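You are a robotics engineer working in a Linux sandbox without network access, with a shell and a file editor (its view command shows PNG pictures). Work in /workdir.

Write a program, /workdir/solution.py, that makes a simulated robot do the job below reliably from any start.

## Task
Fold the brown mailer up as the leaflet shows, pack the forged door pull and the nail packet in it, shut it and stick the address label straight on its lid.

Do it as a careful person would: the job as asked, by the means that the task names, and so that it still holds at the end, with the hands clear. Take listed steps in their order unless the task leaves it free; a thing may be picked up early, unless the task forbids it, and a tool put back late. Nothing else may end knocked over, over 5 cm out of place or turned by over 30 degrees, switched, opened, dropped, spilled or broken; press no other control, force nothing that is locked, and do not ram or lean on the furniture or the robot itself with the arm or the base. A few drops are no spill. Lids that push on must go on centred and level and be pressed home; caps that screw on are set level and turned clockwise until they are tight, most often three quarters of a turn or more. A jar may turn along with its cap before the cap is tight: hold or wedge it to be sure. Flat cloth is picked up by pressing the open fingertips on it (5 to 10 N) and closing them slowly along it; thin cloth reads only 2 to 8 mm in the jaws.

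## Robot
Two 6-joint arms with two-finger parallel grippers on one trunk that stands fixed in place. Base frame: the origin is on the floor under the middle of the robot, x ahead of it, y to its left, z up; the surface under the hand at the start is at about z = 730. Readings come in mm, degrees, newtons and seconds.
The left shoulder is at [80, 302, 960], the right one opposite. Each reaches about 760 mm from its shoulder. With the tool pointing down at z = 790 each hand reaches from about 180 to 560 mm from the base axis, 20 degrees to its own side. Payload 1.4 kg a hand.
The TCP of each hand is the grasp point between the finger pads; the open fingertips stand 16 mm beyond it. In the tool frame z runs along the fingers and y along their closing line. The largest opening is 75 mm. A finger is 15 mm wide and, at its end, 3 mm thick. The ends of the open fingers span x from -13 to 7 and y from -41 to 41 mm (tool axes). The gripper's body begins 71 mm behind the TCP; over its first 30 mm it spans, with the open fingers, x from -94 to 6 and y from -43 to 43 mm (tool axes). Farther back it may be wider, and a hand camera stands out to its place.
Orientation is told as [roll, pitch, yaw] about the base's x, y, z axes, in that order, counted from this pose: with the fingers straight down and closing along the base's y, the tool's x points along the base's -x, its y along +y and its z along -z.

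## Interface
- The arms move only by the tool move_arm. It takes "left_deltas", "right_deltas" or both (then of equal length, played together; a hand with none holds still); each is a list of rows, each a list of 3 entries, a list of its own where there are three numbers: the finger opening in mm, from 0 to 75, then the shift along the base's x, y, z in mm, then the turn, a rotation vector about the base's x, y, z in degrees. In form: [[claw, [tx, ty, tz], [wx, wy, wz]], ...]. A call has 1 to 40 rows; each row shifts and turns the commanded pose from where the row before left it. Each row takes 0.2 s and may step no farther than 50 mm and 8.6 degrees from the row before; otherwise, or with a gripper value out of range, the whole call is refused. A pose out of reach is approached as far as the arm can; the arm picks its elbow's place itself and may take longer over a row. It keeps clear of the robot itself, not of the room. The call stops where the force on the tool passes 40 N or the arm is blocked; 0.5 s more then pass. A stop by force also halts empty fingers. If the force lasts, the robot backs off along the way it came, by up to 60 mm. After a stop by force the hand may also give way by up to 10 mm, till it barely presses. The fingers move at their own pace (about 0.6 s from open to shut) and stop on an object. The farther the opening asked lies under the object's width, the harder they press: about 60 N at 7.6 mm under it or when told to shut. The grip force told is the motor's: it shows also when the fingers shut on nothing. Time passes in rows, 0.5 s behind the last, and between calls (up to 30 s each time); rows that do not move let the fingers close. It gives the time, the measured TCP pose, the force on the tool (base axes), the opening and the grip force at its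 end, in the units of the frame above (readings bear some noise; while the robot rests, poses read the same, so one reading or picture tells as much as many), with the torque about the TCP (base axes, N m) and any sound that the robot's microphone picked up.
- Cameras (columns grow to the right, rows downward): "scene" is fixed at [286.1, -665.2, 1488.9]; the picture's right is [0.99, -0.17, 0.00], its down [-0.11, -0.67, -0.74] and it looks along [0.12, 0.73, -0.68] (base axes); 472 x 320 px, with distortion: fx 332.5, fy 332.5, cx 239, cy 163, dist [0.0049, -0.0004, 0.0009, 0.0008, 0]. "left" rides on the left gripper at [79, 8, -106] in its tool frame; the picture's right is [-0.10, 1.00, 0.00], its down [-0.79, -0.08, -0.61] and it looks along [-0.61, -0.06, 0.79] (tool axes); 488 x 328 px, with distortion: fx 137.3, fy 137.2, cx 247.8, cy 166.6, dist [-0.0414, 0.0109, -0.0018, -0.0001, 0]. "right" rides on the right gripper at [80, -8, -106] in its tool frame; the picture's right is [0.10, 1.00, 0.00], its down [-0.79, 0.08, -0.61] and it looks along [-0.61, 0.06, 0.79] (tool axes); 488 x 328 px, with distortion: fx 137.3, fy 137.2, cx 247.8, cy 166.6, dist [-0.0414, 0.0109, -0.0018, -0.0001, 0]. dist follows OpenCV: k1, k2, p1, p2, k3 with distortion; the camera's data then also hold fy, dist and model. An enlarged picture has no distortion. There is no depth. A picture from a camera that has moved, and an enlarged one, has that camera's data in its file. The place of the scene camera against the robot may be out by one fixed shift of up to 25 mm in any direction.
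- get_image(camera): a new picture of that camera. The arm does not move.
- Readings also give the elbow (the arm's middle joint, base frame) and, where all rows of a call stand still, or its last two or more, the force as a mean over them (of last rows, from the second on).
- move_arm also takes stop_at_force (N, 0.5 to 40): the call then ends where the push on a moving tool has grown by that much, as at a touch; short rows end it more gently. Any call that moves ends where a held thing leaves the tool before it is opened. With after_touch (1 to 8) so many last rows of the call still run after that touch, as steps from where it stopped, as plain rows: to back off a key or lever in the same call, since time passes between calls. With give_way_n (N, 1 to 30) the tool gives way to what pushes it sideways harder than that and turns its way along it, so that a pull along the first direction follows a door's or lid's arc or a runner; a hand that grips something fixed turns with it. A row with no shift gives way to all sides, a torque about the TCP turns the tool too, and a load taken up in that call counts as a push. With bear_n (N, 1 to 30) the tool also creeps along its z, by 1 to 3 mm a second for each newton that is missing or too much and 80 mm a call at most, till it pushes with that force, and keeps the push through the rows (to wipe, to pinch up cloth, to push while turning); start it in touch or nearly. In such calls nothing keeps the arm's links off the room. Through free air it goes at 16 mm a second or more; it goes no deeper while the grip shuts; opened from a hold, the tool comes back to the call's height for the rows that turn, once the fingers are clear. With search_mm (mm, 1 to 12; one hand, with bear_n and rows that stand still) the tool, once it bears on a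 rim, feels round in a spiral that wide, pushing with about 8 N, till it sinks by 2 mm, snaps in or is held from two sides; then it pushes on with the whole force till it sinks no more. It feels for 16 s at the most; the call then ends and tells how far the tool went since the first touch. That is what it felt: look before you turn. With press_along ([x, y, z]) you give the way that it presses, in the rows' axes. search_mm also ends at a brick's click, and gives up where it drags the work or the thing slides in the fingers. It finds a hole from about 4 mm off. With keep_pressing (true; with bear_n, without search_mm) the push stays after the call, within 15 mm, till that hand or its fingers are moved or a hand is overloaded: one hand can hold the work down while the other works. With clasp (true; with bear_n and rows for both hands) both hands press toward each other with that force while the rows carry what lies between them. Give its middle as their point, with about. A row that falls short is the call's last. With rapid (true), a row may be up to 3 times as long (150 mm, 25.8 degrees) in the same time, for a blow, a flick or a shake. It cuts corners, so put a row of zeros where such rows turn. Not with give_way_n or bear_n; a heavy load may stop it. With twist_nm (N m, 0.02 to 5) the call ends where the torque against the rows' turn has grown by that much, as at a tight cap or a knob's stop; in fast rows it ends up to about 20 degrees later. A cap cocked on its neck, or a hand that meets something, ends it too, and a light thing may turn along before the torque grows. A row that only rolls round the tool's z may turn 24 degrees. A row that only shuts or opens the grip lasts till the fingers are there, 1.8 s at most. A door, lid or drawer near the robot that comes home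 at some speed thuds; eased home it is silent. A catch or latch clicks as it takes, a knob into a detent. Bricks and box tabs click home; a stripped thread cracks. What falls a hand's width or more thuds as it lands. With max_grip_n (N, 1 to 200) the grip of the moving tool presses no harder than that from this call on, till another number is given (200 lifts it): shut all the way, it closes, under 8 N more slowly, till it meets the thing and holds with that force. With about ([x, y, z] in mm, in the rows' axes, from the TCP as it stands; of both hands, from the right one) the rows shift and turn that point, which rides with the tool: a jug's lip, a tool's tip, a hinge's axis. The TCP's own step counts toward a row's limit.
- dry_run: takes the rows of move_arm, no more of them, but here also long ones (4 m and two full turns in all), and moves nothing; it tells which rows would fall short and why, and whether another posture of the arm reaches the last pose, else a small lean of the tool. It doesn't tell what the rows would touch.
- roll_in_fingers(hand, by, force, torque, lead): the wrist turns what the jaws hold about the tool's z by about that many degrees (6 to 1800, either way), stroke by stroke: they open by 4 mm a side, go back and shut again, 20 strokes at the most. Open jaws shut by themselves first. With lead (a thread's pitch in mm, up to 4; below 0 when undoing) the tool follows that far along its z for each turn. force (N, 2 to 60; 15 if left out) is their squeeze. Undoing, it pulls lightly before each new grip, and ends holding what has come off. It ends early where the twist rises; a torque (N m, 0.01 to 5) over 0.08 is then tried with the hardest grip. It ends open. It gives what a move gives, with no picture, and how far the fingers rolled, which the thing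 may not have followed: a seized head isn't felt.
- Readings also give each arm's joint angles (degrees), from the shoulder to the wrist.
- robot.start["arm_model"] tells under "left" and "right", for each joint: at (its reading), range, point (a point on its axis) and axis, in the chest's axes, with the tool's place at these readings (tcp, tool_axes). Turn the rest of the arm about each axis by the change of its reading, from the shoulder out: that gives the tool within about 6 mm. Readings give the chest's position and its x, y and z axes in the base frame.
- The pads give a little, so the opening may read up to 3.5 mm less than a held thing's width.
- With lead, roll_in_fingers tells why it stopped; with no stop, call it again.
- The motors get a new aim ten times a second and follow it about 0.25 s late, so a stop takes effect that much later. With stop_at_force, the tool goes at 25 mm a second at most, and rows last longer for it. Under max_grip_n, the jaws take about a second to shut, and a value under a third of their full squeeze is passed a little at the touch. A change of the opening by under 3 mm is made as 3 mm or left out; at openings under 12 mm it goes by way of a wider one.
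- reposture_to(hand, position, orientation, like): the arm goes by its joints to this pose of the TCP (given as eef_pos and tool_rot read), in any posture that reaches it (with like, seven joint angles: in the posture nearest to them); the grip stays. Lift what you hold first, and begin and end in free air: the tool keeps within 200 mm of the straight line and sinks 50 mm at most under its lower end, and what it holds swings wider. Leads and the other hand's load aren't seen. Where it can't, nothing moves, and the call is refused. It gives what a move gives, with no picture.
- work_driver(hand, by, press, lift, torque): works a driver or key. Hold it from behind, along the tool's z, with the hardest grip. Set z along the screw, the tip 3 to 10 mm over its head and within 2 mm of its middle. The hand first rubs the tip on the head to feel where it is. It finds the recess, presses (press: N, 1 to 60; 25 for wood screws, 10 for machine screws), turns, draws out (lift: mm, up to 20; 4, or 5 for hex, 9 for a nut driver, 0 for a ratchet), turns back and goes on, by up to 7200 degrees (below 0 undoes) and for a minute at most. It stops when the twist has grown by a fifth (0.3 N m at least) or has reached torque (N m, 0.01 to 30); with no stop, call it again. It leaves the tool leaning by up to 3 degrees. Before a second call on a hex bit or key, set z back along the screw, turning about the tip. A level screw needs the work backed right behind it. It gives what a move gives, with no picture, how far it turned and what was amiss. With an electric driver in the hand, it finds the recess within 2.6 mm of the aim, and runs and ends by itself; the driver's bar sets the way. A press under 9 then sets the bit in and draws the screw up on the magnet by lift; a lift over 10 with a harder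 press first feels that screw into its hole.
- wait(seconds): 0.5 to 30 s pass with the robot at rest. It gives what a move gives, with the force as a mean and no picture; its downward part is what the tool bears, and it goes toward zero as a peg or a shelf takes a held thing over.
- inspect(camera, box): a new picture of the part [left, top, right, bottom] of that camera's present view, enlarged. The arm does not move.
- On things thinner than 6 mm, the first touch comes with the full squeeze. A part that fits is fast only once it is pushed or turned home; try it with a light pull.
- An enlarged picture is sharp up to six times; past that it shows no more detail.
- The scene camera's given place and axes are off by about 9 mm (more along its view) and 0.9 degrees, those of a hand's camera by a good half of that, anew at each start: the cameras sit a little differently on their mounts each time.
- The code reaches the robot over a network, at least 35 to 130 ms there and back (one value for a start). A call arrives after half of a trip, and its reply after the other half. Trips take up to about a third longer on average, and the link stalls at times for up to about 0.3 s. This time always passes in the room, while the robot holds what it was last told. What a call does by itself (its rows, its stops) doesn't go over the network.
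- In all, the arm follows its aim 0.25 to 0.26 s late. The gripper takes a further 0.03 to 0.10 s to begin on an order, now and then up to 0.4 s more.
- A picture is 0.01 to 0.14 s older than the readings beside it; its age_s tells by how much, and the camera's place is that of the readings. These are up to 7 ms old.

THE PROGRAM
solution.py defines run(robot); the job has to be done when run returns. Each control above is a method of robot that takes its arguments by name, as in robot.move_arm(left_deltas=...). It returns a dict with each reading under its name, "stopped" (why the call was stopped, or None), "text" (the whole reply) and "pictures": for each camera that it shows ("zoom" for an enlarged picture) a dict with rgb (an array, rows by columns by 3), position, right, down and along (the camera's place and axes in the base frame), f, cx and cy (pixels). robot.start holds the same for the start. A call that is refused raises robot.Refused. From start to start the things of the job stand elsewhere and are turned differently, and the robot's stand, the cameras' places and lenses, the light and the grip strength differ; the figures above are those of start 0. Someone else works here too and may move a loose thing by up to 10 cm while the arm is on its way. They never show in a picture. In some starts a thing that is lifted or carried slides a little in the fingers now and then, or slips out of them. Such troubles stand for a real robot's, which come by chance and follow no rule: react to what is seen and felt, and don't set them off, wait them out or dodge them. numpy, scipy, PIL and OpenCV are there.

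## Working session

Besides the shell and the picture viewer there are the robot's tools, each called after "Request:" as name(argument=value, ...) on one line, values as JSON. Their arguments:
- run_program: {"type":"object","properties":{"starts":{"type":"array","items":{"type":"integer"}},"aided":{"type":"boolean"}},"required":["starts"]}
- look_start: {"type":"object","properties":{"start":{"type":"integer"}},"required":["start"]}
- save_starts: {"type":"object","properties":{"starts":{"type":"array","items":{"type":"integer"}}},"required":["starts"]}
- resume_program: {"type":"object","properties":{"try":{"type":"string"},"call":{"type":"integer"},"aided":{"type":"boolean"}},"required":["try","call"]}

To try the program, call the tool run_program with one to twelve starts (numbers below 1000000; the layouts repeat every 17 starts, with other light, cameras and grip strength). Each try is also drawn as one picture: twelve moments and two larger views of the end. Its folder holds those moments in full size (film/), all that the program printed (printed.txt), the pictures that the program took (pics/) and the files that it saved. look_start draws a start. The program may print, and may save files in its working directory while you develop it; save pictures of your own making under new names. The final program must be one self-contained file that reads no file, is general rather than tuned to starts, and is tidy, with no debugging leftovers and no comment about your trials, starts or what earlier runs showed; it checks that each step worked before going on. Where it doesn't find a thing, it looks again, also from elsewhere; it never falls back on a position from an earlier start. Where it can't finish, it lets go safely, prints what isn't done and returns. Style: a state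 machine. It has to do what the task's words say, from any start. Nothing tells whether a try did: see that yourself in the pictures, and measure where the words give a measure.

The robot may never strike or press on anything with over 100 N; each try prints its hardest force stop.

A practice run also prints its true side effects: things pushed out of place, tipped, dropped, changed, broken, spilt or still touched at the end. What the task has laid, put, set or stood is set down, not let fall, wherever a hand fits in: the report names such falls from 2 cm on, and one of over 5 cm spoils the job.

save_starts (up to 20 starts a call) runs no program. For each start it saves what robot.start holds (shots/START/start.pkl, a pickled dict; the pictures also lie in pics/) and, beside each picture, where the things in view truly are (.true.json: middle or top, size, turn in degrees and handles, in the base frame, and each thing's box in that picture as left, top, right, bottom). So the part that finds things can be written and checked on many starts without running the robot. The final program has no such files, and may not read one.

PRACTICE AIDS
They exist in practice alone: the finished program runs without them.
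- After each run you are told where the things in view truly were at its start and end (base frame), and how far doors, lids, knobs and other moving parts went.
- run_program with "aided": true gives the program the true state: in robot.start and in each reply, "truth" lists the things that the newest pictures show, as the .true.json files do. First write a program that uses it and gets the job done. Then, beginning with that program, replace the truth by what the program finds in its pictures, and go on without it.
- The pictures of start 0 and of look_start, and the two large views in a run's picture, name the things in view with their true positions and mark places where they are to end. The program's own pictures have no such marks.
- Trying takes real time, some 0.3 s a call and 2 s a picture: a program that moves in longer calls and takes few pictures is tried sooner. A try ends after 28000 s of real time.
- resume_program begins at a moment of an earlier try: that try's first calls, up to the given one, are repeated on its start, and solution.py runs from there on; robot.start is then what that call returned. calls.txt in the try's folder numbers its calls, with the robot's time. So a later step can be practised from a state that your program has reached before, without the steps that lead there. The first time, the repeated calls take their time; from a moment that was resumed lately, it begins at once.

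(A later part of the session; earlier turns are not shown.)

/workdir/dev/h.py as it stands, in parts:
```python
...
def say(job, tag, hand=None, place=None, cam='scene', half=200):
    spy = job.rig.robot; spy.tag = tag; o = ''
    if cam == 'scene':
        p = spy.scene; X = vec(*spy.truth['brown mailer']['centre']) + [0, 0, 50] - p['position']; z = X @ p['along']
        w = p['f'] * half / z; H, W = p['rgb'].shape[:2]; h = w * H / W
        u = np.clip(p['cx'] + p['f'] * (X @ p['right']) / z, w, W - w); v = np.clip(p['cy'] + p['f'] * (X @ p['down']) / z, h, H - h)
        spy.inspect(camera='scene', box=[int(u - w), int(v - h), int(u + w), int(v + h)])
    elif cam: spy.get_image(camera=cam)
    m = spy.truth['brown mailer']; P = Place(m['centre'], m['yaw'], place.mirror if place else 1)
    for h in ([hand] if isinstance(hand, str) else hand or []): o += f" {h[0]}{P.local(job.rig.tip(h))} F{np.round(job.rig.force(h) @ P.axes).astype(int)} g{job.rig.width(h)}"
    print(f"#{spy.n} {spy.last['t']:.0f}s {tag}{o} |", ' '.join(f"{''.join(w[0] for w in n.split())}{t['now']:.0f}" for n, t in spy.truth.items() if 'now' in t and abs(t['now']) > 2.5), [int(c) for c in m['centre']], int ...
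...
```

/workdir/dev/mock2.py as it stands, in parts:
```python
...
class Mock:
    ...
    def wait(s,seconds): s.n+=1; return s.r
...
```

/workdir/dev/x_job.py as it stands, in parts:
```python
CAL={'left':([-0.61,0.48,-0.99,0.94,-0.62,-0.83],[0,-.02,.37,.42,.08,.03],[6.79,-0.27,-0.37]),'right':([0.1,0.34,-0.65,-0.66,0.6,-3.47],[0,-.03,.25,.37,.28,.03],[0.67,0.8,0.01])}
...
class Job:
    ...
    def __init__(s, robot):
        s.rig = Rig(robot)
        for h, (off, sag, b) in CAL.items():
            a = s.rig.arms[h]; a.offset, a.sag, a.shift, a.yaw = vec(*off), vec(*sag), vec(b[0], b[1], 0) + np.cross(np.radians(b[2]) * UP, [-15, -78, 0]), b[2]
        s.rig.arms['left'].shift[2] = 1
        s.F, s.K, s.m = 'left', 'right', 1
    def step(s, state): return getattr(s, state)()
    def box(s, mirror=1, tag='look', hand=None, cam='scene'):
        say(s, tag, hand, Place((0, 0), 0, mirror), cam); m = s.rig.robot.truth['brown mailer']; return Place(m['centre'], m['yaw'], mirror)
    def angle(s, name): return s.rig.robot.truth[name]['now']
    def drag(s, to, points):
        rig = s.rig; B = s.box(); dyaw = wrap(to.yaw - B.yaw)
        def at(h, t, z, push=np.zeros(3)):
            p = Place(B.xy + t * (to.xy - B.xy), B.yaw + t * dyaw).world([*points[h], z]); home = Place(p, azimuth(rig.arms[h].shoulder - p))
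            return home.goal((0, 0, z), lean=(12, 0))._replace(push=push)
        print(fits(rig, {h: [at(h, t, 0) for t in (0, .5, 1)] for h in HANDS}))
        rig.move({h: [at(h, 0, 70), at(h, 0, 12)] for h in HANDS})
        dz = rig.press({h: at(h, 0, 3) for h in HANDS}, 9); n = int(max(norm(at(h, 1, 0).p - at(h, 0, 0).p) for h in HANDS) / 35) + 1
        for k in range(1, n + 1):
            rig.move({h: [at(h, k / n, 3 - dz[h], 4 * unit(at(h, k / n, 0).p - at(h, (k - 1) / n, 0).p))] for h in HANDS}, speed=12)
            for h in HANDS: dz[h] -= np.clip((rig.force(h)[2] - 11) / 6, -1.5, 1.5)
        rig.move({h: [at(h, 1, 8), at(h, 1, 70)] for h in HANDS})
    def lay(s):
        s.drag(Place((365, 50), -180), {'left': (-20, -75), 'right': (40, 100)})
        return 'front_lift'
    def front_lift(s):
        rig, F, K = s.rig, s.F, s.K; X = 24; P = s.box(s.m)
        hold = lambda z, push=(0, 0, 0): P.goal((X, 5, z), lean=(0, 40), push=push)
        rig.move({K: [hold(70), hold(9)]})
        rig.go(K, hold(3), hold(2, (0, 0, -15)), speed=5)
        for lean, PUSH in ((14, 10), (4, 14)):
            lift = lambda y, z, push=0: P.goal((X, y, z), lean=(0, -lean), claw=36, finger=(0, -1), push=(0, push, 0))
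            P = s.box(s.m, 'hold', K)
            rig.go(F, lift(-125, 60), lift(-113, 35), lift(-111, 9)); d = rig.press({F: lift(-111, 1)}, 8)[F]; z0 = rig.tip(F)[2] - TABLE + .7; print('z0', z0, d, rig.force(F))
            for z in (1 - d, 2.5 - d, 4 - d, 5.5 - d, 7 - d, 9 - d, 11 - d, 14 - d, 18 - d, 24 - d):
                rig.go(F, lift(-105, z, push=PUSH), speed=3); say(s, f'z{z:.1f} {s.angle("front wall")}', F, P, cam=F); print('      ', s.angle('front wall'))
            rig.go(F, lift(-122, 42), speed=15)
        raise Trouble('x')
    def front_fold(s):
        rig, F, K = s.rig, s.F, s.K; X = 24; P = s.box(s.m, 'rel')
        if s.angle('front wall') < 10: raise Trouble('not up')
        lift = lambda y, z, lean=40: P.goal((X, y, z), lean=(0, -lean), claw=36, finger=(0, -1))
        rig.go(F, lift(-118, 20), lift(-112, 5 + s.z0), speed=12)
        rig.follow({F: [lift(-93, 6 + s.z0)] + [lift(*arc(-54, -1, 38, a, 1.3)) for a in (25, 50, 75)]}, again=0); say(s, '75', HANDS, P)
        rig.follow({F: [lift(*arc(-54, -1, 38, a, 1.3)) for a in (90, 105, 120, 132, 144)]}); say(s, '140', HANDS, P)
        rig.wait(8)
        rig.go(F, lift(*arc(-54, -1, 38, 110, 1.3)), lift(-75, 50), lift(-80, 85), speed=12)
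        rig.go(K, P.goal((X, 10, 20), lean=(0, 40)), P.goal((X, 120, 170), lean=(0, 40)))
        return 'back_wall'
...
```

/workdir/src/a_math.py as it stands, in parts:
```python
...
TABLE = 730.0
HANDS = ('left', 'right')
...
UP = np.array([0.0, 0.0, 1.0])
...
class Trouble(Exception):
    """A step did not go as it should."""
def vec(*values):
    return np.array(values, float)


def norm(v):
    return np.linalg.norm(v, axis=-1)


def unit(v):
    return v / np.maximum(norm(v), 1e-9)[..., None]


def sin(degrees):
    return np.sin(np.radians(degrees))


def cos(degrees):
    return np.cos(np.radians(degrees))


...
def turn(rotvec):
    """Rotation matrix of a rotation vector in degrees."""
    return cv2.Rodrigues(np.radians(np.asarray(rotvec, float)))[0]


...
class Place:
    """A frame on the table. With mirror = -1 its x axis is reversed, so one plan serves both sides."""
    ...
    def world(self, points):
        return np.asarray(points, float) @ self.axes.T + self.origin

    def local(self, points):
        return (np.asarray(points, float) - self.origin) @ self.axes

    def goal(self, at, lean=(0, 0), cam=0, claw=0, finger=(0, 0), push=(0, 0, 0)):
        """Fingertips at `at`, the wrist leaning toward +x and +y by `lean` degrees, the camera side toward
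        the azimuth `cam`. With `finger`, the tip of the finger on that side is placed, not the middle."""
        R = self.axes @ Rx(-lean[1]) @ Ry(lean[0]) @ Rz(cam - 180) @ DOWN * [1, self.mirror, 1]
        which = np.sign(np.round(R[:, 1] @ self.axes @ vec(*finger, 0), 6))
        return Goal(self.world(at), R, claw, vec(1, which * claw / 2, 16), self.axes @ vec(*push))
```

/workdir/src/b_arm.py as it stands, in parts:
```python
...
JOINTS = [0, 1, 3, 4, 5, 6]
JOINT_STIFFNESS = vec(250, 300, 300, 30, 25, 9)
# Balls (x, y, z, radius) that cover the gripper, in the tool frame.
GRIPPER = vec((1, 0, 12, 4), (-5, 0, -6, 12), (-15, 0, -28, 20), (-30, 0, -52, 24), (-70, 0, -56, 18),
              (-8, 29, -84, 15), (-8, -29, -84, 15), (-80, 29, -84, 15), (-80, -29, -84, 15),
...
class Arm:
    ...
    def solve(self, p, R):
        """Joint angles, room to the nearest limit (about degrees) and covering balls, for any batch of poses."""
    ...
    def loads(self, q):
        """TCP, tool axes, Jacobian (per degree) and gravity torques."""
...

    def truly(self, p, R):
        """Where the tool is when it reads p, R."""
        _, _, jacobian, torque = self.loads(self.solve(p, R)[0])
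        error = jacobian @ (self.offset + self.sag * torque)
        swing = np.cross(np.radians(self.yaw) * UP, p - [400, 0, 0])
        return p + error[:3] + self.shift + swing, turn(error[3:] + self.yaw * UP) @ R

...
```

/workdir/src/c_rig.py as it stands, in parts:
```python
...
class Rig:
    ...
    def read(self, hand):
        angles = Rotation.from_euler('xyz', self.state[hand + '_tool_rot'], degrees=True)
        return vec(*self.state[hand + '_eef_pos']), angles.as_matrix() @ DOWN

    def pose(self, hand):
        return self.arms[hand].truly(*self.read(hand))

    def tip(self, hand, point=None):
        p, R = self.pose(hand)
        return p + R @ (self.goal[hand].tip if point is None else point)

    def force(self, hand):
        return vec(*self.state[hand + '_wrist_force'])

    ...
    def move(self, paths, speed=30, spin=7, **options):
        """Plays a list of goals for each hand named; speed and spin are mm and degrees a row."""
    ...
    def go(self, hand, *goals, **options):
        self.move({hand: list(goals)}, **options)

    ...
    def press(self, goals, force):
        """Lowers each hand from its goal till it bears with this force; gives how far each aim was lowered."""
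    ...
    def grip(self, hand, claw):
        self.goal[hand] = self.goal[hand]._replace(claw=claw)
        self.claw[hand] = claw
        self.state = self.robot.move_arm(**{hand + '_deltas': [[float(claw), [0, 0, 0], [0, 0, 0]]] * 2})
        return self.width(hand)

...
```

View /workdir/start0/pics/000_scene.png

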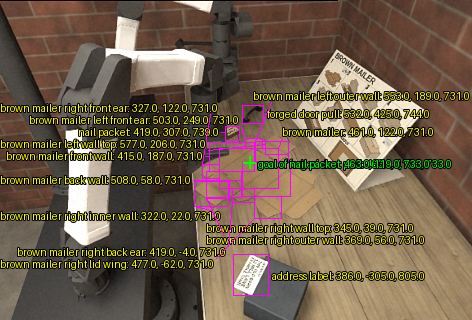

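```bash
cd /workdir; python3 - <<'E'
import re
s=open('dev/x_job.py').read()
s=re.sub(r"CAL=\{.*\n","CAL={'left':([-.38,-1.21,.26,1.38,-.67,-.44],[0,.05,.21,.22,0,0],[9.5,.1,-.29,-4.7]),'right':([.16,-1.27,.43,-.29,.56,-2.98],[0,.04,.12,.36,.02,0],[2.6,1.8,.06,-4.2])}\n",s,1)
a=s.index("        for h, (off, sag, b) in CAL"); b=s.index("        s.F, s.K, s.m")
s=s[:a]+"        s.cal()\n"+s[b:]
s=s.replace("    def step(s, state): return getattr(s, state)()","""    def cal(s):
        for h, (off, sag, b) in CAL.items():
            a = s.rig.arms[h]; a.offset, a.sag, a.shift, a.yaw = vec(*off), vec(*sag), vec(b[0], b[1], b[3]) + np.cross(np.radians(b[2]) * UP, [-15, -78, 0]), b[2]
    def step(s, state): s.cal(); return getattr(s, state)()""")
a=s.index("    def front_lift"); b=s.index("    def front_fold")
s=s[:a]+'''    def front_lift(s):
        rig, F, K = s.rig, s.F, s.K; X = 24; P = s.box(s.m)
        hold = lambda z, push=(0, 0, 0): P.goal((X, 5, z), lean=(0, 40), push=push)
        rig.move({K: [hold(70), hold(9)]})
        rig.go(K, hold(3), hold(2, (0, 0, -28)), speed=5)
        for lean, PUSH in ((8, 22),):
            lift = lambda y, z, push=0: P.goal((X, y, z), lean=(0, -lean), claw=36, finger=(0, -1), push=(0, push, 0))
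            P = s.box(s.m, 'hold', K)
            rig.go(F, lift(-125, 60), lift(-113, 35), lift(-111, 9)); d = rig.press({F: lift(-111, 3)}, 6)[F] - 3; z0 = rig.tip(F)[2] - TABLE + .7; print('z0', z0, d, rig.force(F))
            for z in (0 - d, 2.5 - d, 5 - d, 8 - d, 12 - d, 18 - d, 26 - d):
                rig.go(F, lift(-105, z, push=PUSH), speed=3); say(s, f'z{z:.1f} {s.angle("front wall")}', HANDS, P, cam=F); print('      ', s.angle('front wall'))
            rig.go(F, lift(-122, 42), speed=15)
        raise Trouble('x')
'''+s[b:]
open('dev/x_job.py','w').write(s)
E
./b 027_start9 17; python3 dev/mock2.py; cat dev/t7.py | head -60
```

```text
 ['TROUBLE #38 x line [444, 318, 349]']
mock 39 calls 43 s
import sys
for f in('base','kin','flat'): exec(open(f'/workdir/dev/{f}.py').read())
from scipy.optimize import least_squares
np.set_printoptions(precision=2)
a_=np.array([-73,0,122.]); a_/=np.linalg.norm(a_); UPV=np.cross([0,1,0],a_)
def rect(p,t,R):
    gy,gu=np.meshgrid(np.arange(-60,60,.25),np.arange(18,-26,-.25)); X=np.array([7,0,16])+gy[...,None]*[0,1,0]+gu[...,None]*UPV
    uv=proj(p,t+X@R.T).astype(np.float32); return cv2.remap(p['rgb'],uv[...,0],uv[...,1],cv2.INTER_CUBIC)
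def apex(im):
    g=im[...,0].astype(float); out=[]
    for s in(0,1):
        h=g[:,240*s:240*s+240]; m=(h<(np.percentile(h[-30:],15)+np.median(h[:20]))/2).astype(np.uint8); n,lab,st,_=cv2.connectedComponentsWithStats(m); k=1+np.argmax(st[1:,4]); top=st[k,1]
        out.append((-60+.25*(240*s+np.nonzero(lab[top+6:top+10]==k)[1].mean()),18-.25*top))
    return np.array(out)
ims=[]
for run in ('005_start1','005_start9'):
    out,o,yaw=pickle.load(open(f'/workdir/v/cal_{run}.pkl','rb')); st=pickle.load(open(f'/workdir/shots/{run.split("start")[1]}/start.pkl','rb')); L=pickle.load(open(f'/workdir/runs/{run}/log.pkl','rb'))
    for h in('left','right'):
        K=Kin(st,h); D=[d for d in out if d[0]==h]
        im=np.median([rect(l[3],np.array(l[4][h+'_eef_pos']),rpy(l[4][h+'_tool_rot'])) for l in L if l[0]=='pic' and l[2]=='z' and l[1]==h],0).astype(np.uint8); ims.append(im); ap=apex(im); print(run,h,'apex',ap.ravel())
        pre=[]
        for _,q,x,n,H,tcp,R,cam in D:
            p,_,A,P=K.fk(q,True); J=np.vstack([np.cross(A,tcp-P).T*np.pi/180,A.T])
            ms=[(1,1.3,(P[1]+P[2])/2),(2,1.0,(P[2]+P[3])/2),(3,.45,P[4]),(4,.4,P[5]),(5,.6,tcp+R@[-43,0,-90])]
            tau=np.array([sum(A[j]@np.cross((c-P[j])/1000,[0,0,-9.81*m]) for k,m,c in ms if k>=j) for j in range(6)])
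            cp=cam['position']; Jc=np.vstack([np.c_[R,np.cross(R.T,tcp-cp).T*np.pi/180],np.c_[np.zeros((3,3)),R]]); c0=R.T@(cp-tcp)
            Jb=np.array([[1,0,0,0,0,0],[0,1,0,0,0,0],np.r_[np.cross([0,0,1],tcp-o)*np.pi/180,0,0,1]]).T
            pre.append((J,tau,Jc,Jb,x,np.linalg.cholesky(np.linalg.inv(np.linalg.inv(H)+np.diag([.3**2]*3+[.1**2]*3))).T))
        def tips(m):
            X=np.array([7,0,16])+ap[:,:1]*[0,1,0]+ap[:,1:]*UPV; d=(X-c0)@rv(m[3:]).T; c=c0+m[:3]
            Y=c+d*(((np.array([7,0,16])-c)@a_)/(d@a_))[:,None]-[7,0,16]; return np.c_[Y[:,1],Y@UPV]
        def res(v,raw=False):
            R_=[]
            for J,tau,Jc,Jb,x,Lw in pre:
                e=J@(v[:6]+v[15:21]*tau+v[21:27]*np.tanh(tau/.03))+Jc@v[6:12]+Jb@v[12:15]-x; e[2]+=v[27]; R_.append(e if raw else Lw@e)
            if raw: return np.array(R_)
            return np.r_[np.concatenate(R_),v/np.array([3]*6+[5]*3+[.6]*3+[6,6,.6]+[.3]*6+[.4]*6+[5]),(tips(v[6:12])-[[-39.2,-1.3],[39.2,-1.3]]).ravel()*3]
        s=least_squares(res,np.zeros(28),loss='soft_l1',f_scale=2); v=s.x; E=res(v,True)
        print('  ',int(s.cost),'rms',E.std(0),'off',v[:6],'cam',v[6:12],'b',v[12:15],v[27].round(1),'sag',v[15:21],'play',v[21:27])
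        if run[-1]=='9' and h=='left':
            for k in np.argsort([p[1][4] for p in pre]): print(pre[k][1][3:],D[k][1].round(),D[k][3].round(),np.linalg.solve(pre[k][0],-E[k]))<stdin>:3: DeprecationWarning: 'count' is passed as positional argument
MOCK 19 [46] {'gap': (-9, ''), 'room right': (-63, array([ 36.,  85.,  14., 105.,  57., -37.]))}
MOCK 20 [47] {'room right': (-62, array([ 36.,  92.,  14.,  97.,  58., -38.]))}
```

Request:
resume_program(try="027_start9", call=17, aided=true)

```text
start 9: the program ran to its end; ended at 45 s after 27 calls; force stops 0; side effects: pc box is still touched; picture: runs/029_start9/film.png
truly, at the start (base frame, mm): brown mailer middle [415.0, 78.0, 731.0], turned -111.0 degrees; forged door pull middle [519.0, 365.0, 744.0], turned 118.0 degrees; brown mailer inside top [419.0, 77.0, 733.0], turned -111.0 degrees; nail packet middle [407.0, 354.0, 739.0], turned 157.0 degrees; address label middle [586.0, -218.0, 805.0], turned -87.0 degrees; brown mailer left front ear middle [381.0, 207.0, 731.0], turned to -0.0 degrees (shut 90.0, open 0.0); brown mailer right front ear middle [303.0, 5.0, 731.0], turned to -0.0 degrees (shut 90.0, open 0.0); brown mailer left inner wall middle [477.0, 238.0, 731.0], turned to 0.0 degrees (shut 90.0, open 0.0); brown mailer right inner wall middle [353.0, -82.0, 731.0], turned to 0.0 degrees (shut 90.0, open 0.0); brown mailer left wall top middle [466.0, 211.0, 731.0], turned to 0.0 degrees (shut 90.0, open 0.0); brown mailer right wall top middle [363.0, -55.0, 731.0], turned to 0.0 degrees (shut 90.0, open 0.0); brown mailer left outer wall middle [456.0, 184.0, 731.0], turned to -0.0 degrees (shut 90.0, open 0.0); brown mailer right outer wall middle [374.0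, -28.0, 731.0], turned to -0.0 degrees (shut 90.0, open 0.0); brown mailer front wall middle [341.0, 107.0, 731.0], turned to 0.0 degrees (shut 90.0, open 0.0); brown mailer right back ear middle [449.0, -51.0, 731.0], turned to 0.0 degrees (shut 90.0, open 0.0); brown mailer left back ear middle [527.0, 151.0, 731.0], turned to 0.0 degrees (shut 90.0, open 0.0)
truly, at the end (base frame, mm): brown mailer middle [375.0, 55.0, 731.0], turned -150.0 degrees; forged door pull middle [519.0, 365.0, 744.0], turned 118.0 degrees; brown mailer inside top [377.0, 52.0, 733.0], turned -150.0 degrees; nail packet middle [407.0, 354.0, 739.0], turned 157.0 degrees; address label middle [586.0, -218.0, 805.0], turned -87.0 degrees; brown mailer back wall middle [414.0, -14.0, 731.0], turned to 0.0 degrees (shut 90.0, open 0.0); brown mailer front wall middle [336.0, 124.0, 731.0], turned to 0.0 degrees (shut 90.0, open 0.0); brown mailer right outer wall middle [276.0, -1.0, 732.0], turned to 0.2 degrees (shut 90.0, open 0.0); brown mailer right back ear middle [319.0, -66.0, 732.0], turned to 0.3 degrees (shut 90.0, open 0.0); brown mailer right front ear middle [242.0, 70.0, 732.0], turned to 0.8 degrees (shut 90.0, open 0.0); brown mailer right wall top middle [251.0, -15.0, 732.0], turned to -0.0 degrees (shut 90.0, open 0.0); brown mailer left outer wall middle [474.0, 111.0, 732.0], turned to 0.1 degrees (shut 90.0, open 0.0); brown mailer lid middle [452.0, -82.0, 732.0], turned to -0.0 degrees (shut 90.0, open 0.0); brown mailer left back ear middle [508.0, 41.0, 732.0], turned to 1.0 degrees (shut 90.0, open 0.0); brown mailer right inner wall middle [226.0, -29.0, 732.0], turned to -0.0 degrees (shut 90.0, open 0.0); brown mailer left front ear middle [431.0, 177.0,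 732.0], turned to 0.8 degrees (shut 90.0, open 0.0)
truly, parts that move: brown mailer left front ear turns from 90 (shut) to 0 (open) degrees: -0 at the start, -0 to 0.8 on the way, 0.8 at the end; brown mailer right front ear turns from 90 (shut) to 0 (open) degrees: -0 at the start, -0 to 0.8 on the way, 0.8 at the end; brown mailer left inner wall turns from 90 (shut) to 0 (open) degrees: 0 at the start, 0 to 0 on the way, 0 at the end; brown mailer right inner wall turns from 90 (shut) to 0 (open) degrees: 0 at the start, 0 to 0 on the way, -0 at the end; brown mailer left wall top turns from 90 (shut) to 0 (open) degrees: 0 at the start, 0 to 0 on the way, -0 at the end; brown mailer right wall top turns from 90 (shut) to 0 (open) degrees: 0 at the start, 0 to 0 on the way, -0 at the end; brown mailer left outer wall turns from 90 (shut) to 0 (open) degrees: -0 at the start, -0 to 0.1 on the way, 0.1 at the end; brown mailer right outer wall turns from 90 (shut) to 0 (open) degrees: -0 at the start, -0 to 0.2 on the way, 0.2 at the end
== front_lift @17
#18 18s look |  [375, 55, 732] -150 
#21 24s hold r[29.5  5.5 -1.9] F[-2  5 26] g0.0 |  [375, 55, 731] -150 
z0 -0.819820175477662 2.666666666666666 [-1.5  2.   9.7]
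#30 37s z-2.7 0.0 l[ 22.4 -98.2  -0.9] F[ -4 -15  15] g37.1 r[29.3  5.3 -1.9] F[-2  6 25] g0.0 |  [375, 55, 731] -150 
       -0.0
#32 38s z-0.2 -0.0 l[ 22.1 -98.   -0.6] F[ -4 -13   7] g37.1 r[29.4  5.3 -1.9] F[-1  6 26] g0.0 |  [375, 55, 731] -150 
       0.0
#34 38s z2.3 0.0 l[ 21.7 -97.7   0.2] F[-5 -8 -1] g37.1 r[29.4  5.3 -1.9] F[-2  7 25] g0.0 |  [375, 55, 731] -150 
       0.0
#36 40s z5.3 0.0 l[ 21.6 -97.4   1.3] F[-5 -9 -6] g37.1 r[29.4  5.3 -1.9] F[-1  5 26] g0.0 |  [375, 55, 731] -150 
       0.9
#38 40s z9.3 0.9 l[ 21.6 -97.5   5.1] F[ -2 -11  -7] g37.1 r[29.4  5.3 -1.9] F[-1  5 26] g0.0 | fw5 [375, 55, 731] -150 
       5.2
#40 42s z15.3 5.2 l[ 21.7 -96.7  11. ] F[ -2 -12  -6] g37.1 r[29.4  5.3 -1.9] F[-1  6 25] g0.0 | fw12 [375, 55, 731] -150 
       12.1
#42 43s z23.3 12.1 l[ 12.4 -48.6  30.5] F[-2  0 -4] g36.0 r[29.4  5.2 -1.8] F[-1  6 24] g0.0 |  [375, 55, 731] -150 
       0.0
TROUBLE #43 x line [444, 318, 349]
#44 45s end l[  25.2 -117.3   41.3] F[-2  4 -2] g36.0 r[29.5  5.1 -1.8] F[-2  5 25] g0.0 |  [375, 55, 731] -150
```

```bash
cd /workdir
python3 - <<'E'
s=open('src/b_arm.py').read()
s=s.replace('''    def truly(self, p, R):
        """Where the tool is when it reads p, R."""
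        _, _, jacobian, torque = self.loads(self.solve(p, R)[0])
        error = jacobian @ (self.offset + self.sag * torque)
''','''    def truly(self, p, R, load=np.zeros(3)):
        """Where the tool is when it reads p, R and bears this load."""
        _, _, jacobian, torque = self.loads(self.solve(p, R)[0])
        error = jacobian @ (self.offset + self.sag * torque + FLEX * (np.degrees(jacobian[:3].T) @ load) / 1000)
''')
s=s.replace("JOINT_STIFFNESS = vec(250, 300, 300, 30, 25, 9)\n","JOINT_STIFFNESS = vec(250, 300, 300, 30, 25, 9)\nFLEX = vec(0.05, 0.05, 0.15, 0.35, 0.35, 0.35)\n")
open('src/b_arm.py','w').write(s)
s=open('src/c_rig.py').read()
s=s.replace('''    def pose(self, hand):
        return self.arms[hand].truly(*self.read(hand))

    def tip(self, hand, point=None):
        p, R = self.pose(hand)
        return p + R @ (self.goal[hand].tip if point is None else point)
''','''    def pose(self, hand, loaded=False):
        return self.arms[hand].truly(*self.read(hand), self.force(hand) * loaded)

    def tip(self, hand, loaded=False):
        p, R = self.pose(hand, loaded)
        return p + R @ self.goal[hand].tip
''')
open('src/c_rig.py','w').write(s)
s=open('dev/h.py').read()
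s=s.replace("{P.local(job.rig.tip(h))}","{P.local(job.rig.tip(h))}{np.round(P.local(job.rig.tip(h, True))).astype(int)}")
open('dev/h.py','w').write(s)
s=open('dev/x_job.py').read()
a=s.index("        dz = rig.press"); b=s.index("    def front_lift")
s=s[:a]+'''        dz = rig.press({h: at(h, 0, 3) for h in HANDS}, 9); n = int(max(norm(at(h, 1, 0).p - at(h, 0, 0).p) for h in HANDS) / 35) + 1
        say(s, 'pressed', HANDS)
        bias = {h: np.zeros(3) for h in HANDS}
        for k in [*range(1, n + 1), n, n]:
            rig.move({h: [(g := at(h, k / n, 3 - dz[h]))._replace(p=g.p + bias[h])] for h in HANDS}, speed=12)
            say(s, f'{k}/{n} {B.yaw + dyaw * k / n:.0f}', HANDS); print('      ', bias)
            for h in HANDS:
                dz[h] -= np.clip((rig.force(h)[2] - 11) / 6, -1.5, 1.5); bias[h] += .7 * (at(h, k / n, 0).p - rig.tip(h)) * [1, 1, 0]
        rig.move({h: [at(h, 1, 8), at(h, 1, 70)] for h in HANDS})
    def lay(s):
        s.drag(Place((390, 50), -180), {'left': (-20, -75), 'right': (40, 100)})
        return 'front_lift'
'''+s[b:]
open('dev/x_job.py','w').write(s)
E
STOP=front_lift ./b; python3 dev/mock2.py
```

```text
 ['(np.float64(10.10949329736951), np.float64(42.09133104597191), np.float64(237.40719995571953))']
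mock 19 calls 13 s
```

Request:
run_program(starts=[9], aided=true)

```text
start 9: the program ran to its end; ended at 20 s after 25 calls; force stops 0; side effects: none; picture: runs/030_start9/film.png
truly, at the start (base frame, mm): brown mailer middle [415.0, 78.0, 731.0], turned -111.0 degrees; forged door pull middle [519.0, 365.0, 744.0], turned 118.0 degrees; brown mailer inside top [419.0, 77.0, 733.0], turned -111.0 degrees; nail packet middle [407.0, 354.0, 739.0], turned 157.0 degrees; address label middle [586.0, -218.0, 805.0], turned -87.0 degrees; brown mailer left front ear middle [381.0, 207.0, 731.0], turned to -0.0 degrees (shut 90.0, open 0.0); brown mailer right front ear middle [303.0, 5.0, 731.0], turned to -0.0 degrees (shut 90.0, open 0.0); brown mailer left inner wall middle [477.0, 238.0, 731.0], turned to 0.0 degrees (shut 90.0, open 0.0); brown mailer right inner wall middle [353.0, -82.0, 731.0], turned to 0.0 degrees (shut 90.0, open 0.0); brown mailer left wall top middle [466.0, 211.0, 731.0], turned to 0.0 degrees (shut 90.0, open 0.0); brown mailer right wall top middle [363.0, -55.0, 731.0], turned to 0.0 degrees (shut 90.0, open 0.0); brown mailer left outer wall middle [456.0, 184.0, 731.0], turned to -0.0 degrees (shut 90.0, open 0.0); brown mailer right outer wall middle [374.0, -28.0, 731.0], turned to -0.0 degrees (shut 90.0, open 0.0); brown mailer front wall middle [341.0, 107.0, 731.0], turned to 0.0 degrees (shut 90.0, open 0.0); brown mailer right back ear middle [449.0, -51.0, 731.0], turned to 0.0 degrees (shut 90.0, open 0.0); brown mailer left back ear middle [527.0, 151.0, 731.0], turned to 0.0 degrees (shut 90.0, open 0.0)
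truly, at the end (base frame, mm): brown mailer middle [402.0, 47.0, 732.0], turned -157.0 degrees; forged door pull middle [519.0, 365.0, 744.0], turned 118.0 degrees; brown mailer inside top [403.0, 43.0, 733.0], turned -157.0 degrees; nail packet middle [407.0, 354.0, 739.0], turned 157.0 degrees; address label middle [586.0, -218.0, 805.0], turned -87.0 degrees; brown mailer right back ear middle [333.0, -67.0, 732.0], turned to 0.0 degrees (shut 90.0, open 0.0); brown mailer front wall middle [371.0, 120.0, 732.0], turned to 0.0 degrees (shut 90.0, open 0.0); brown mailer left front ear middle [471.0, 161.0, 732.0], turned to 0.1 degrees (shut 90.0, open 0.0); brown mailer right outer wall middle [297.0, 2.0, 732.0], turned to 0.1 degrees (shut 90.0, open 0.0); brown mailer back wall middle [433.0, -26.0, 731.0], turned to -0.0 degrees (shut 90.0, open 0.0); brown mailer right wall top middle [270.0, -9.0, 732.0], turned to -0.0 degrees (shut 90.0, open 0.0); brown mailer right lid wing middle [376.0, -136.0, 732.0], turned to 0.2 degrees (shut 90.0, open 0.0); brown mailer left outer wall middle [507.0, 91.0, 732.0], turned to 0.0 degrees (shut 90.0, open 0.0); brown mailer right inner wall middle [244.0, -20.0, 732.0], turned to -0.0 degrees (shut 90.0, open 0.0); brown mailer lid middle [464.0, -98.0, 732.0], turned to 0.0 degrees (shut 90.0, open 0.0); brown mailer left wall top middle [533.0, 103.0, 732.0], turned to -0.0 degrees (shut 90.0, open 0.0)
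truly, parts that move: brown mailer left front ear turns from 90 (shut) to 0 (open) degrees: -0 at the start, -0 to 0.1 on the way, 0.1 at the end; brown mailer right front ear turns from 90 (shut) to 0 (open) degrees: -0 at the start, -0 to 0.1 on the way, 0.1 at the end; brown mailer left inner wall turns from 90 (shut) to 0 (open) degrees: 0 at the start, 0 to 0 on the way, 0 at the end; brown mailer right inner wall turns from 90 (shut) to 0 (open) degrees: 0 at the start, 0 to 0 on the way, -0 at the end; brown mailer left wall top turns from 90 (shut) to 0 (open) degrees: 0 at the start, 0 to 0 on the way, -0 at the end; brown mailer right wall top turns from 90 (shut) to 0 (open) degrees: 0 at the start, 0 to 0 on the way, -0 at the end; brown mailer left outer wall turns from 90 (shut) to 0 (open) degrees: -0 at the start, -0 to 0.1 on the way, 0 at the end; brown mailer right outer wall turns from 90 (shut) to 0 (open) degrees: -0 at the start, -0 to 0.1 on the way, 0.1 at the end
== lay @0
#1 0s look |  [415, 78, 731] -111 
(np.float64(10.10949329736951), np.float64(42.09133104597191), np.float64(237.40719995571953))
#10 9s pressed l[-19.5 -77.2   1.9][-19 -75   3] F[-1 -1 10] g0.0 r[42.  99.3  1.5][ 39 101   5] F[-1  0  9] g0.0 |  [415, 78, 731] -111 
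#12 10s 1/5 -125 l[-21.7 -76.9   1.8][-21 -80   2] F[ 3 -7 10] g0.0 r[46.4 98.   1.8][ 39 103   8] F[-8  4  6] g0.0 |  [415, 78, 731] -111 
       {'left': array([0., 0., 0.]), 'right': array([0., 0., 0.])}
#14 12s 2/5 -139 l[-25.4 -75.1   1.5][-24 -76   2] F[ 5 -4 10] g0.0 r[66.1 84.9  1.7][58 88  7] F[-8  2  6] g0.0 |  [414, 72, 731] -121 
       {'left': array([6.2, 4.1, 0. ]), 'right': array([-14.4, -12. ,   0. ])}
#16 13s 3/5 -152 l[-32.  -73.    1.7][-30 -76   2] F[ 5 -5  9] g0.0 r[78.  76.2  1.7][70 79  6] F[-6  3  7] g0.0 |  [415, 65, 731] -132 
       {'left': array([11.6,  6.8,  0. ]), 'right': array([-22.5, -16.3,   0. ])}
#18 15s 4/5 -166 l[-36.9 -72.    1.4][-35 -75   1] F[ 5 -5  8] g0.0 r[82.  72.6  1.6][72 73  7] F[-7  2 10] g0.0 |  [411, 57, 731] -143 
       {'left': array([12.1,  6.3,  0. ]), 'right': array([-28.5, -17.7,   0. ])}
#20 16s 5/5 -180 l[-39.4 -72.1   1.2][-37 -74   2] F[ 5 -5 10] g0.0 r[84.7 72.   1.7][76 70  6] F[-8  2  8] g0.0 |  [402, 47, 732] -157 
       {'left': array([11.7,  3.8,  0. ]), 'right': array([-34.9, -18.3,   0. ])}
#22 17s 5/5 -180 l[-38.5 -70.7   1.1][-36 -74   1] F[ 6 -6 10] g0.0 r[85.5 71.4  1.5][78 71  5] F[-4  3 11] g0.0 |  [402, 47, 731] -157 
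       {'left': array([11.6,  1.2,  0. ]), 'right': array([-36.5, -16.6,   0. ])}
#24 18s 5/5 -180 l[-38.  -70.5   0.8][-36 -73   1] F[ 5 -6 12] g0.0 r[85.8 71.2  1.4][80 71  5] F[-3  6 11] g0.0 |  [402, 47, 731] -157 
       {'left': array([11.8, -0.3,  0. ]), 'right': array([-37.3, -15.1,   0. ])}
== front_lift @25
```

```bash
cd /workdir
grep -n -A12 "OUTLINE *=" dev/flat.py | cut -c1-400 | head -20; python3 - <<'E'
s=open('dev/x_job.py').read()
s=s.replace("{'left': (-20, -75), 'right': (40, 100)}","{'left': (-110, -80), 'right': (110, 80)}").replace("; print('      ', bias)","")
s=s.replace("[*range(1, n + 1), n, n]","[*range(1, n + 1), n]")
a=s.index("    def front_lift"); b=s.index("    def front_fold")
s=s[:a]+'''    def front_lift(s):
        rig, F, K = s.rig, s.F, s.K; P = s.box(s.m)
        hold = lambda z, push=(0, 0, 0): P.goal((108, 15, z), lean=(0, 42), push=push)
        rig.move({K: [hold(70), hold(9)]})
        rig.go(K, hold(3), hold(2, (0, 0, -22)), speed=5)
        lift = lambda x, y, z, push=0: P.goal((x, y, z), lean=(0, -10), claw=56, finger=(0, -1), push=(0, push, 0))
        P = s.box(s.m, 'hold', K)
        rig.go(F, lift(124, -125, 60), lift(124, -113, 35), lift(124, -111, 9)); d = rig.press({F: lift(124, -111, 3)}, 6)[F] - 3; s.z0 = z0 = rig.tip(F)[2] - TABLE + .7; print('z0', z0, d, rig.force(F))
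        rig.go(F, lift(124, -103, -d, push=16), speed=3); say(s, 'push', HANDS, P, cam=F)
        for A in ((10, 20, 30), (40, 50), (60, 70)):
            rig.go(F, *[lift(85 + 39 * cos(a), -103, 39 * sin(a) + 2, push=16) for a in A], speed=4); say(s, f'a{A[-1]}', HANDS, P, cam=F)
        rig.wait(2)
        rig.go(F, lift(100, -122, 42), speed=15); say(s, 'rel', HANDS, P, cam=F)
        return 'ear_grip'
    def ear_grip(s):
        rig, F, K = s.rig, s.F, s.K; P = s.box(s.m); X = 118
        low = lambda y, z: P.goal((X, y, z), lean=(0, -45), claw=40, finger=(0, -1))
        rig.go(F, low(-125, 40), low(-115, 5 + s.z0), speed=15); say(s, 'before', HANDS, P)
        rig.go(F, low(-96, 5 + s.z0), low(-89.3, 8.4 + s.z0), speed=5); say(s, 'under', HANDS, P)
        print(rig.grip(F, 0)); say(s, 'grip', HANDS, P)
        def wall(a, ear=0):
            g = P.goal((0, 0, 0), lean=(0, a - 90)); hinge = P.world([85, -54, 1.3]); up = -g.R[:, 2]; Q = turn(up * ear * s.m)
            return g._replace(p=hinge + Q @ (30 * up + P.axes @ [X - 85, 0, 0]), R=Q @ g.R)
        rig.go(F, wall(60), wall(80), spin=4); say(s, '80', HANDS, P)
        rig.go(F, wall(80, 25), spin=4); say(s, 'rev', HANDS, P)
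        rig.wait(3)
        rig.go(F, wall(55, 0), spin=4); rig.grip(F, 30); say(s, 'open', HANDS, P)
        rig.go(F, P.goal((X, -110, 80), lean=(0, -35), claw=30)); say(s, 'rel', HANDS, P, cam=F)
        return 'front_fold'
'''+s[b:]
open('dev/x_job.py','w').write(s)
E
STOP=front_fold ./b; sed -i 's/CAL_NONE//' dev/mock2.py; python3 dev/mock2.py 390 50 -180
```

```text
3:OUTLINE=np.vstack([HALF,HALF[::-1]*[-1,1],NOTCH])
4-def samples(poly,step,minlen=6):
5-    P=[];T=[]
6-    for a,b in zip(poly,np.roll(poly,-1,0)):
7-        L=np.linalg.norm(b-a)
8-        if L<minlen: continue
9-        n=max(1,int(L/step))
10-        for k in range(n): P.append(a+(b-a)*(k+.5)/n); T.append((b-a)/L)
11-    return np.array(P),np.array(T)
12-OP,OT=samples(OUTLINE,5)
13-LP=[];LT=[]
14-for sx in(1,-1):
15-    for sy in(1,-1):
 ['(np.float64(50.997135258994746), np.float64(123.32880151708639), np.float64(190.41169254734763))']
mock 43 calls 40 sMOCK 14 [54] {'body left': (-2, '')}
MOCK 15 [54] {'body left': (-3, '')}
MOCK 16 [55] {'body left': (-2, '')}
```

Request:
run_program(starts=[9], aided=true)

```text
start 9: the program ran to its end; ended at 17 s after 21 calls; force stops 0; side effects: pc box left front ear is still touched; pc box right back ear is still touched; picture: runs/031_start9/film.png
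truly, at the start (base frame, mm): brown mailer middle [415.0, 78.0, 731.0], turned -111.0 degrees; forged door pull middle [519.0, 365.0, 744.0], turned 118.0 degrees; brown mailer inside top [419.0, 77.0, 733.0], turned -111.0 degrees; nail packet middle [407.0, 354.0, 739.0], turned 157.0 degrees; address label middle [586.0, -218.0, 805.0], turned -87.0 degrees; brown mailer left front ear middle [381.0, 207.0, 731.0], turned to -0.0 degrees (shut 90.0, open 0.0); brown mailer right front ear middle [303.0, 5.0, 731.0], turned to -0.0 degrees (shut 90.0, open 0.0); brown mailer left inner wall middle [477.0, 238.0, 731.0], turned to 0.0 degrees (shut 90.0, open 0.0); brown mailer right inner wall middle [353.0, -82.0, 731.0], turned to 0.0 degrees (shut 90.0, open 0.0); brown mailer left wall top middle [466.0, 211.0, 731.0], turned to 0.0 degrees (shut 90.0, open 0.0); brown mailer right wall top middle [363.0, -55.0, 731.0], turned to 0.0 degrees (shut 90.0, open 0.0); brown mailer left outer wall middle [456.0, 184.0, 731.0], turned to -0.0 degrees (shut 90.0, open 0.0); brown mailer right outer wall middle [374.0, -28.0, 731.0], turned to -0.0 degrees (shut 90.0, open 0.0); brown mailer front wall middle [341.0, 107.0, 731.0], turned to 0.0 degrees (shut 90.0, open 0.0); brown mailer right back ear middle [449.0, -51.0, 731.0], turned to 0.0 degrees (shut 90.0, open 0.0); brown mailer left back ear middle [527.0, 151.0, 731.0], turned to 0.0 degrees (shut 90.0, open 0.0)
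truly, at the end (base frame, mm): brown mailer middle [394.0, 52.0, 731.0], turned -165.0 degrees; forged door pull middle [519.0, 365.0, 744.0], turned 118.0 degrees; brown mailer inside top [395.0, 48.0, 733.0], turned -165.0 degrees; nail packet middle [407.0, 354.0, 739.0], turned 157.0 degrees; address label middle [586.0, -218.0, 805.0], turned -87.0 degrees; brown mailer right back ear middle [310.0, -52.0, 731.0], turned to -0.1 degrees (shut 90.0, open 0.0); brown mailer left front ear middle [478.0, 155.0, 732.0], turned to -0.1 degrees (shut 90.0, open 0.0); brown mailer left outer wall middle [504.0, 81.0, 732.0], turned to 0.1 degrees (shut 90.0, open 0.0); brown mailer left wall top middle [532.0, 89.0, 732.0], turned to -0.0 degrees (shut 90.0, open 0.0); brown mailer right outer wall middle [284.0, 22.0, 732.0], turned to 0.1 degrees (shut 90.0, open 0.0); brown mailer right wall top middle [256.0, 15.0, 732.0], turned to -0.0 degrees (shut 90.0, open 0.0); brown mailer left inner wall middle [559.0, 96.0, 732.0], turned to -0.0 degrees (shut 90.0, open 0.0); brown mailer right inner wall middle [229.0, 7.0, 732.0], turned to -0.0 degrees (shut 90.0, open 0.0); brown mailer right lid wing middle [343.0, -126.0, 732.0], turned to 0.1 degrees (shut 90.0, open 0.0); brown mailer back wall middle [415.0, -25.0, 732.0], turned to 0.1 degrees (shut 90.0, open 0.0); brown mailer front wall middle [373.0, 128.0, 732.0], turned to 0.2 degrees (shut 90.0, open 0.0)
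truly, parts that move: brown mailer left front ear turns from 90 (shut) to 0 (open) degrees: -0 at the start, -0.1 to 0.1 on the way, -0.1 at the end; brown mailer right front ear turns from 90 (shut) to 0 (open) degrees: -0 at the start, -0 to -0 on the way, -0 at the end; brown mailer left inner wall turns from 90 (shut) to 0 (open) degrees: 0 at the start, 0 to 0 on the way, -0 at the end; brown mailer right inner wall turns from 90 (shut) to 0 (open) degrees: 0 at the start, 0 to 0 on the way, -0 at the end; brown mailer left wall top turns from 90 (shut) to 0 (open) degrees: 0 at the start, 0 to 0 on the way, -0 at the end; brown mailer right wall top turns from 90 (shut) to 0 (open) degrees: 0 at the start, 0 to 0 on the way, -0 at the end; brown mailer left outer wall turns from 90 (shut) to 0 (open) degrees: -0 at the start, -0 to 0.1 on the way, 0.1 at the end; brown mailer right outer wall turns from 90 (shut) to 0 (open) degrees: -0 at the start, -0 to 0.1 on the way, 0.1 at the end
== lay @0
#1 0s look |  [415, 78, 731] -111 
(np.float64(50.997135258994746), np.float64(123.32880151708639), np.float64(190.41169254734763))
#11 9s pressed l[-109.3  -80.5    0.5][-110  -80    2] F[-1 -4 13] g0.0 r[111.3  80.    0.9][108  82   5] F[-1  0 11] g0.0 |  [415, 78, 731] -111 
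#13 11s 1/5 -125 l[-110.7  -80.3    0.1][-109  -86    0] F[  3 -10  13] g0.0 r[112.2  75.5   1.4][105  82   7] F[-5  7  8] g0.0 |  [414, 78, 731] -113 
#15 13s 2/5 -139 l[-115.9  -66.9    0.7][-114  -72    0] F[ 4 -9  8] g0.0 r[114.7  69.5   1.5][106  73   6] F[-5  5 10] g0.0 |  [413, 70, 731] -131 
#17 14s 3/5 -152 l[-118.   -62.3    0.4][-115  -67   -1] F[ 4 -8  6] g0.0 r[119.1  65.7   1.4][110  66   6] F[-6  4 11] g0.0 |  [406, 65, 731] -145 
#19 16s 4/5 -166 l[-122.9  -56.6    0.2][-120  -59    0] F[ 6 -6  8] g0.0 r[122.6  61.9   2.2][113  60   6] F[-8  2  9] g0.0 |  [396, 59, 731] -156 
TROUBLE #20 right hand out of reach, approached as far as the arm can row 3 (row 3: the arm would meet the robot's body; short by 11.0 mm and 2.0 degrees) line [465, 319, 340, 334, 260]
#21 17s end l[-125.2  -52.     0.1][-122  -56    0] F[ 7 -7  8] g0.0 r[124.9  60.4   1.8][120  59   5] F[-3  5 15] g0.0 |  [394, 52, 731] -165
```

```bash
cd /workdir; python3 - <<'E'
s=open('dev/x_job.py').read()
a=s.index("        dz = rig.press"); b=s.index("    def lay(s)")
s=s[:a]+'''        n = int(max(norm(at(h, 1, 0).p - at(h, 0, 0).p) for h in HANDS) / 35) + 1
        rig.move({h: [at(h, 0, 2)] * 5 for h in HANDS}, speed=5, bear_n=12)
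        say(s, 'pressed', HANDS)
        for part in (range(1, n // 2 + 1), range(n // 2 + 1, n + 1)):
            rig.move({h: [at(h, k / n, 2, 8 * unit(at(h, k / n, 0).p - at(h, (k - 1) / n, 0).p)) for k in part] for h in HANDS}, speed=10, bear_n=12)
            say(s, f'{B.yaw + dyaw * part[-1] / n:.0f}', HANDS)
        rig.move({h: [at(h, 1, 8), at(h, 1, 70)] for h in HANDS})
        for h in HANDS:
            print(rig.read(h)[0] - rig.command[h][0]); rig.command[h][0][2] = rig.read(h)[0][2] + 1
'''+s[b:]
s=s.replace("lean=(12, 0))","lean=(4, 0))").replace("Place((390, 50), -180)","Place((400, 50), -180)")
open('dev/x_job.py','w').write(s)
E
STOP=front_fold ./b; python3 dev/mock2.py 400 50 -180; head -3 dev/flat.py
```

```text
File "/workdir/solution.py", line 340, in lay
    s.drag(Place((400, 50), -180), {'left': (-110, -80), 'right': (110, 80)})
    ~~~~~~^^^^^^^^^^^^^^^^^^^^^^^^^^^^^^^^^^^^^^^^^^^^^^^^^^^^^^^^^^^^^^^^^^^
  File "/workdir/solution.py", line 334, in drag
    rig.move({h: [at(h, k / n, 2, 8 * unit(at(h, k / n, 0).p - at(h, (k - 1) / n, 0).p)) for k in part] for h in HANDS}, speed=10, bear_n=12)
    ~~~~~~~~^^^^^^^^^^^^^^^^^^^^^^^^^^^^^^^^^^^^^^^^^^^^^^^^^^^^^^^^^^^^^^^^^^^^^^^^^^^^^^^^^^^^^^^^^^^^^^^^^^^^^^^^^^^^^^^^^^^^^^^^^^^^^^^^^
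  File "/workdir/solution.py", line 251, in move
    self.goal.update({h: path[-1] for h, path in paths.items()})
                         ~~~~^^^^
IndexError: list index out of range

 ['(np.float64(19.177053174644158), np.float64(93.09115534326682), np.float64(209.81617425300462))']
mock 4 calls 5 s
HALF=np.array([(10.7,-105),(85.3,-105),(85.3,-103),(110.5,-100.7),(134.7,-87),(134.7,-61),(131,-57.3),(131,-55.3),(139.4,-55.3),(139.4,-51.3),(195,-48),(195,48),(139.4,51.3),(139.4,55.3),(131,55.3),(131,57.3),(134.7,61),(134.7,87),(110.5,100.7),(85.3,103),(85.3,105),(77.5,105),(77.5,107.3),(85,109),(97.5,118),(108,132),(118.7,151),(118.7,187.5),(77.5,201.5),(77.5,209.5),(72.5,209.5),(72.5,233),(71,241),(66.6,247.4),(60,251.8),(52.5,253.3)],float)
NOTCH=np.array([(-7.6,-97.4),(0,-94.3),(7.6,-97.4)])
OUTLINE=np.vstack([HALF,HALF[::-1]*[-1,1],NOTCH])
```

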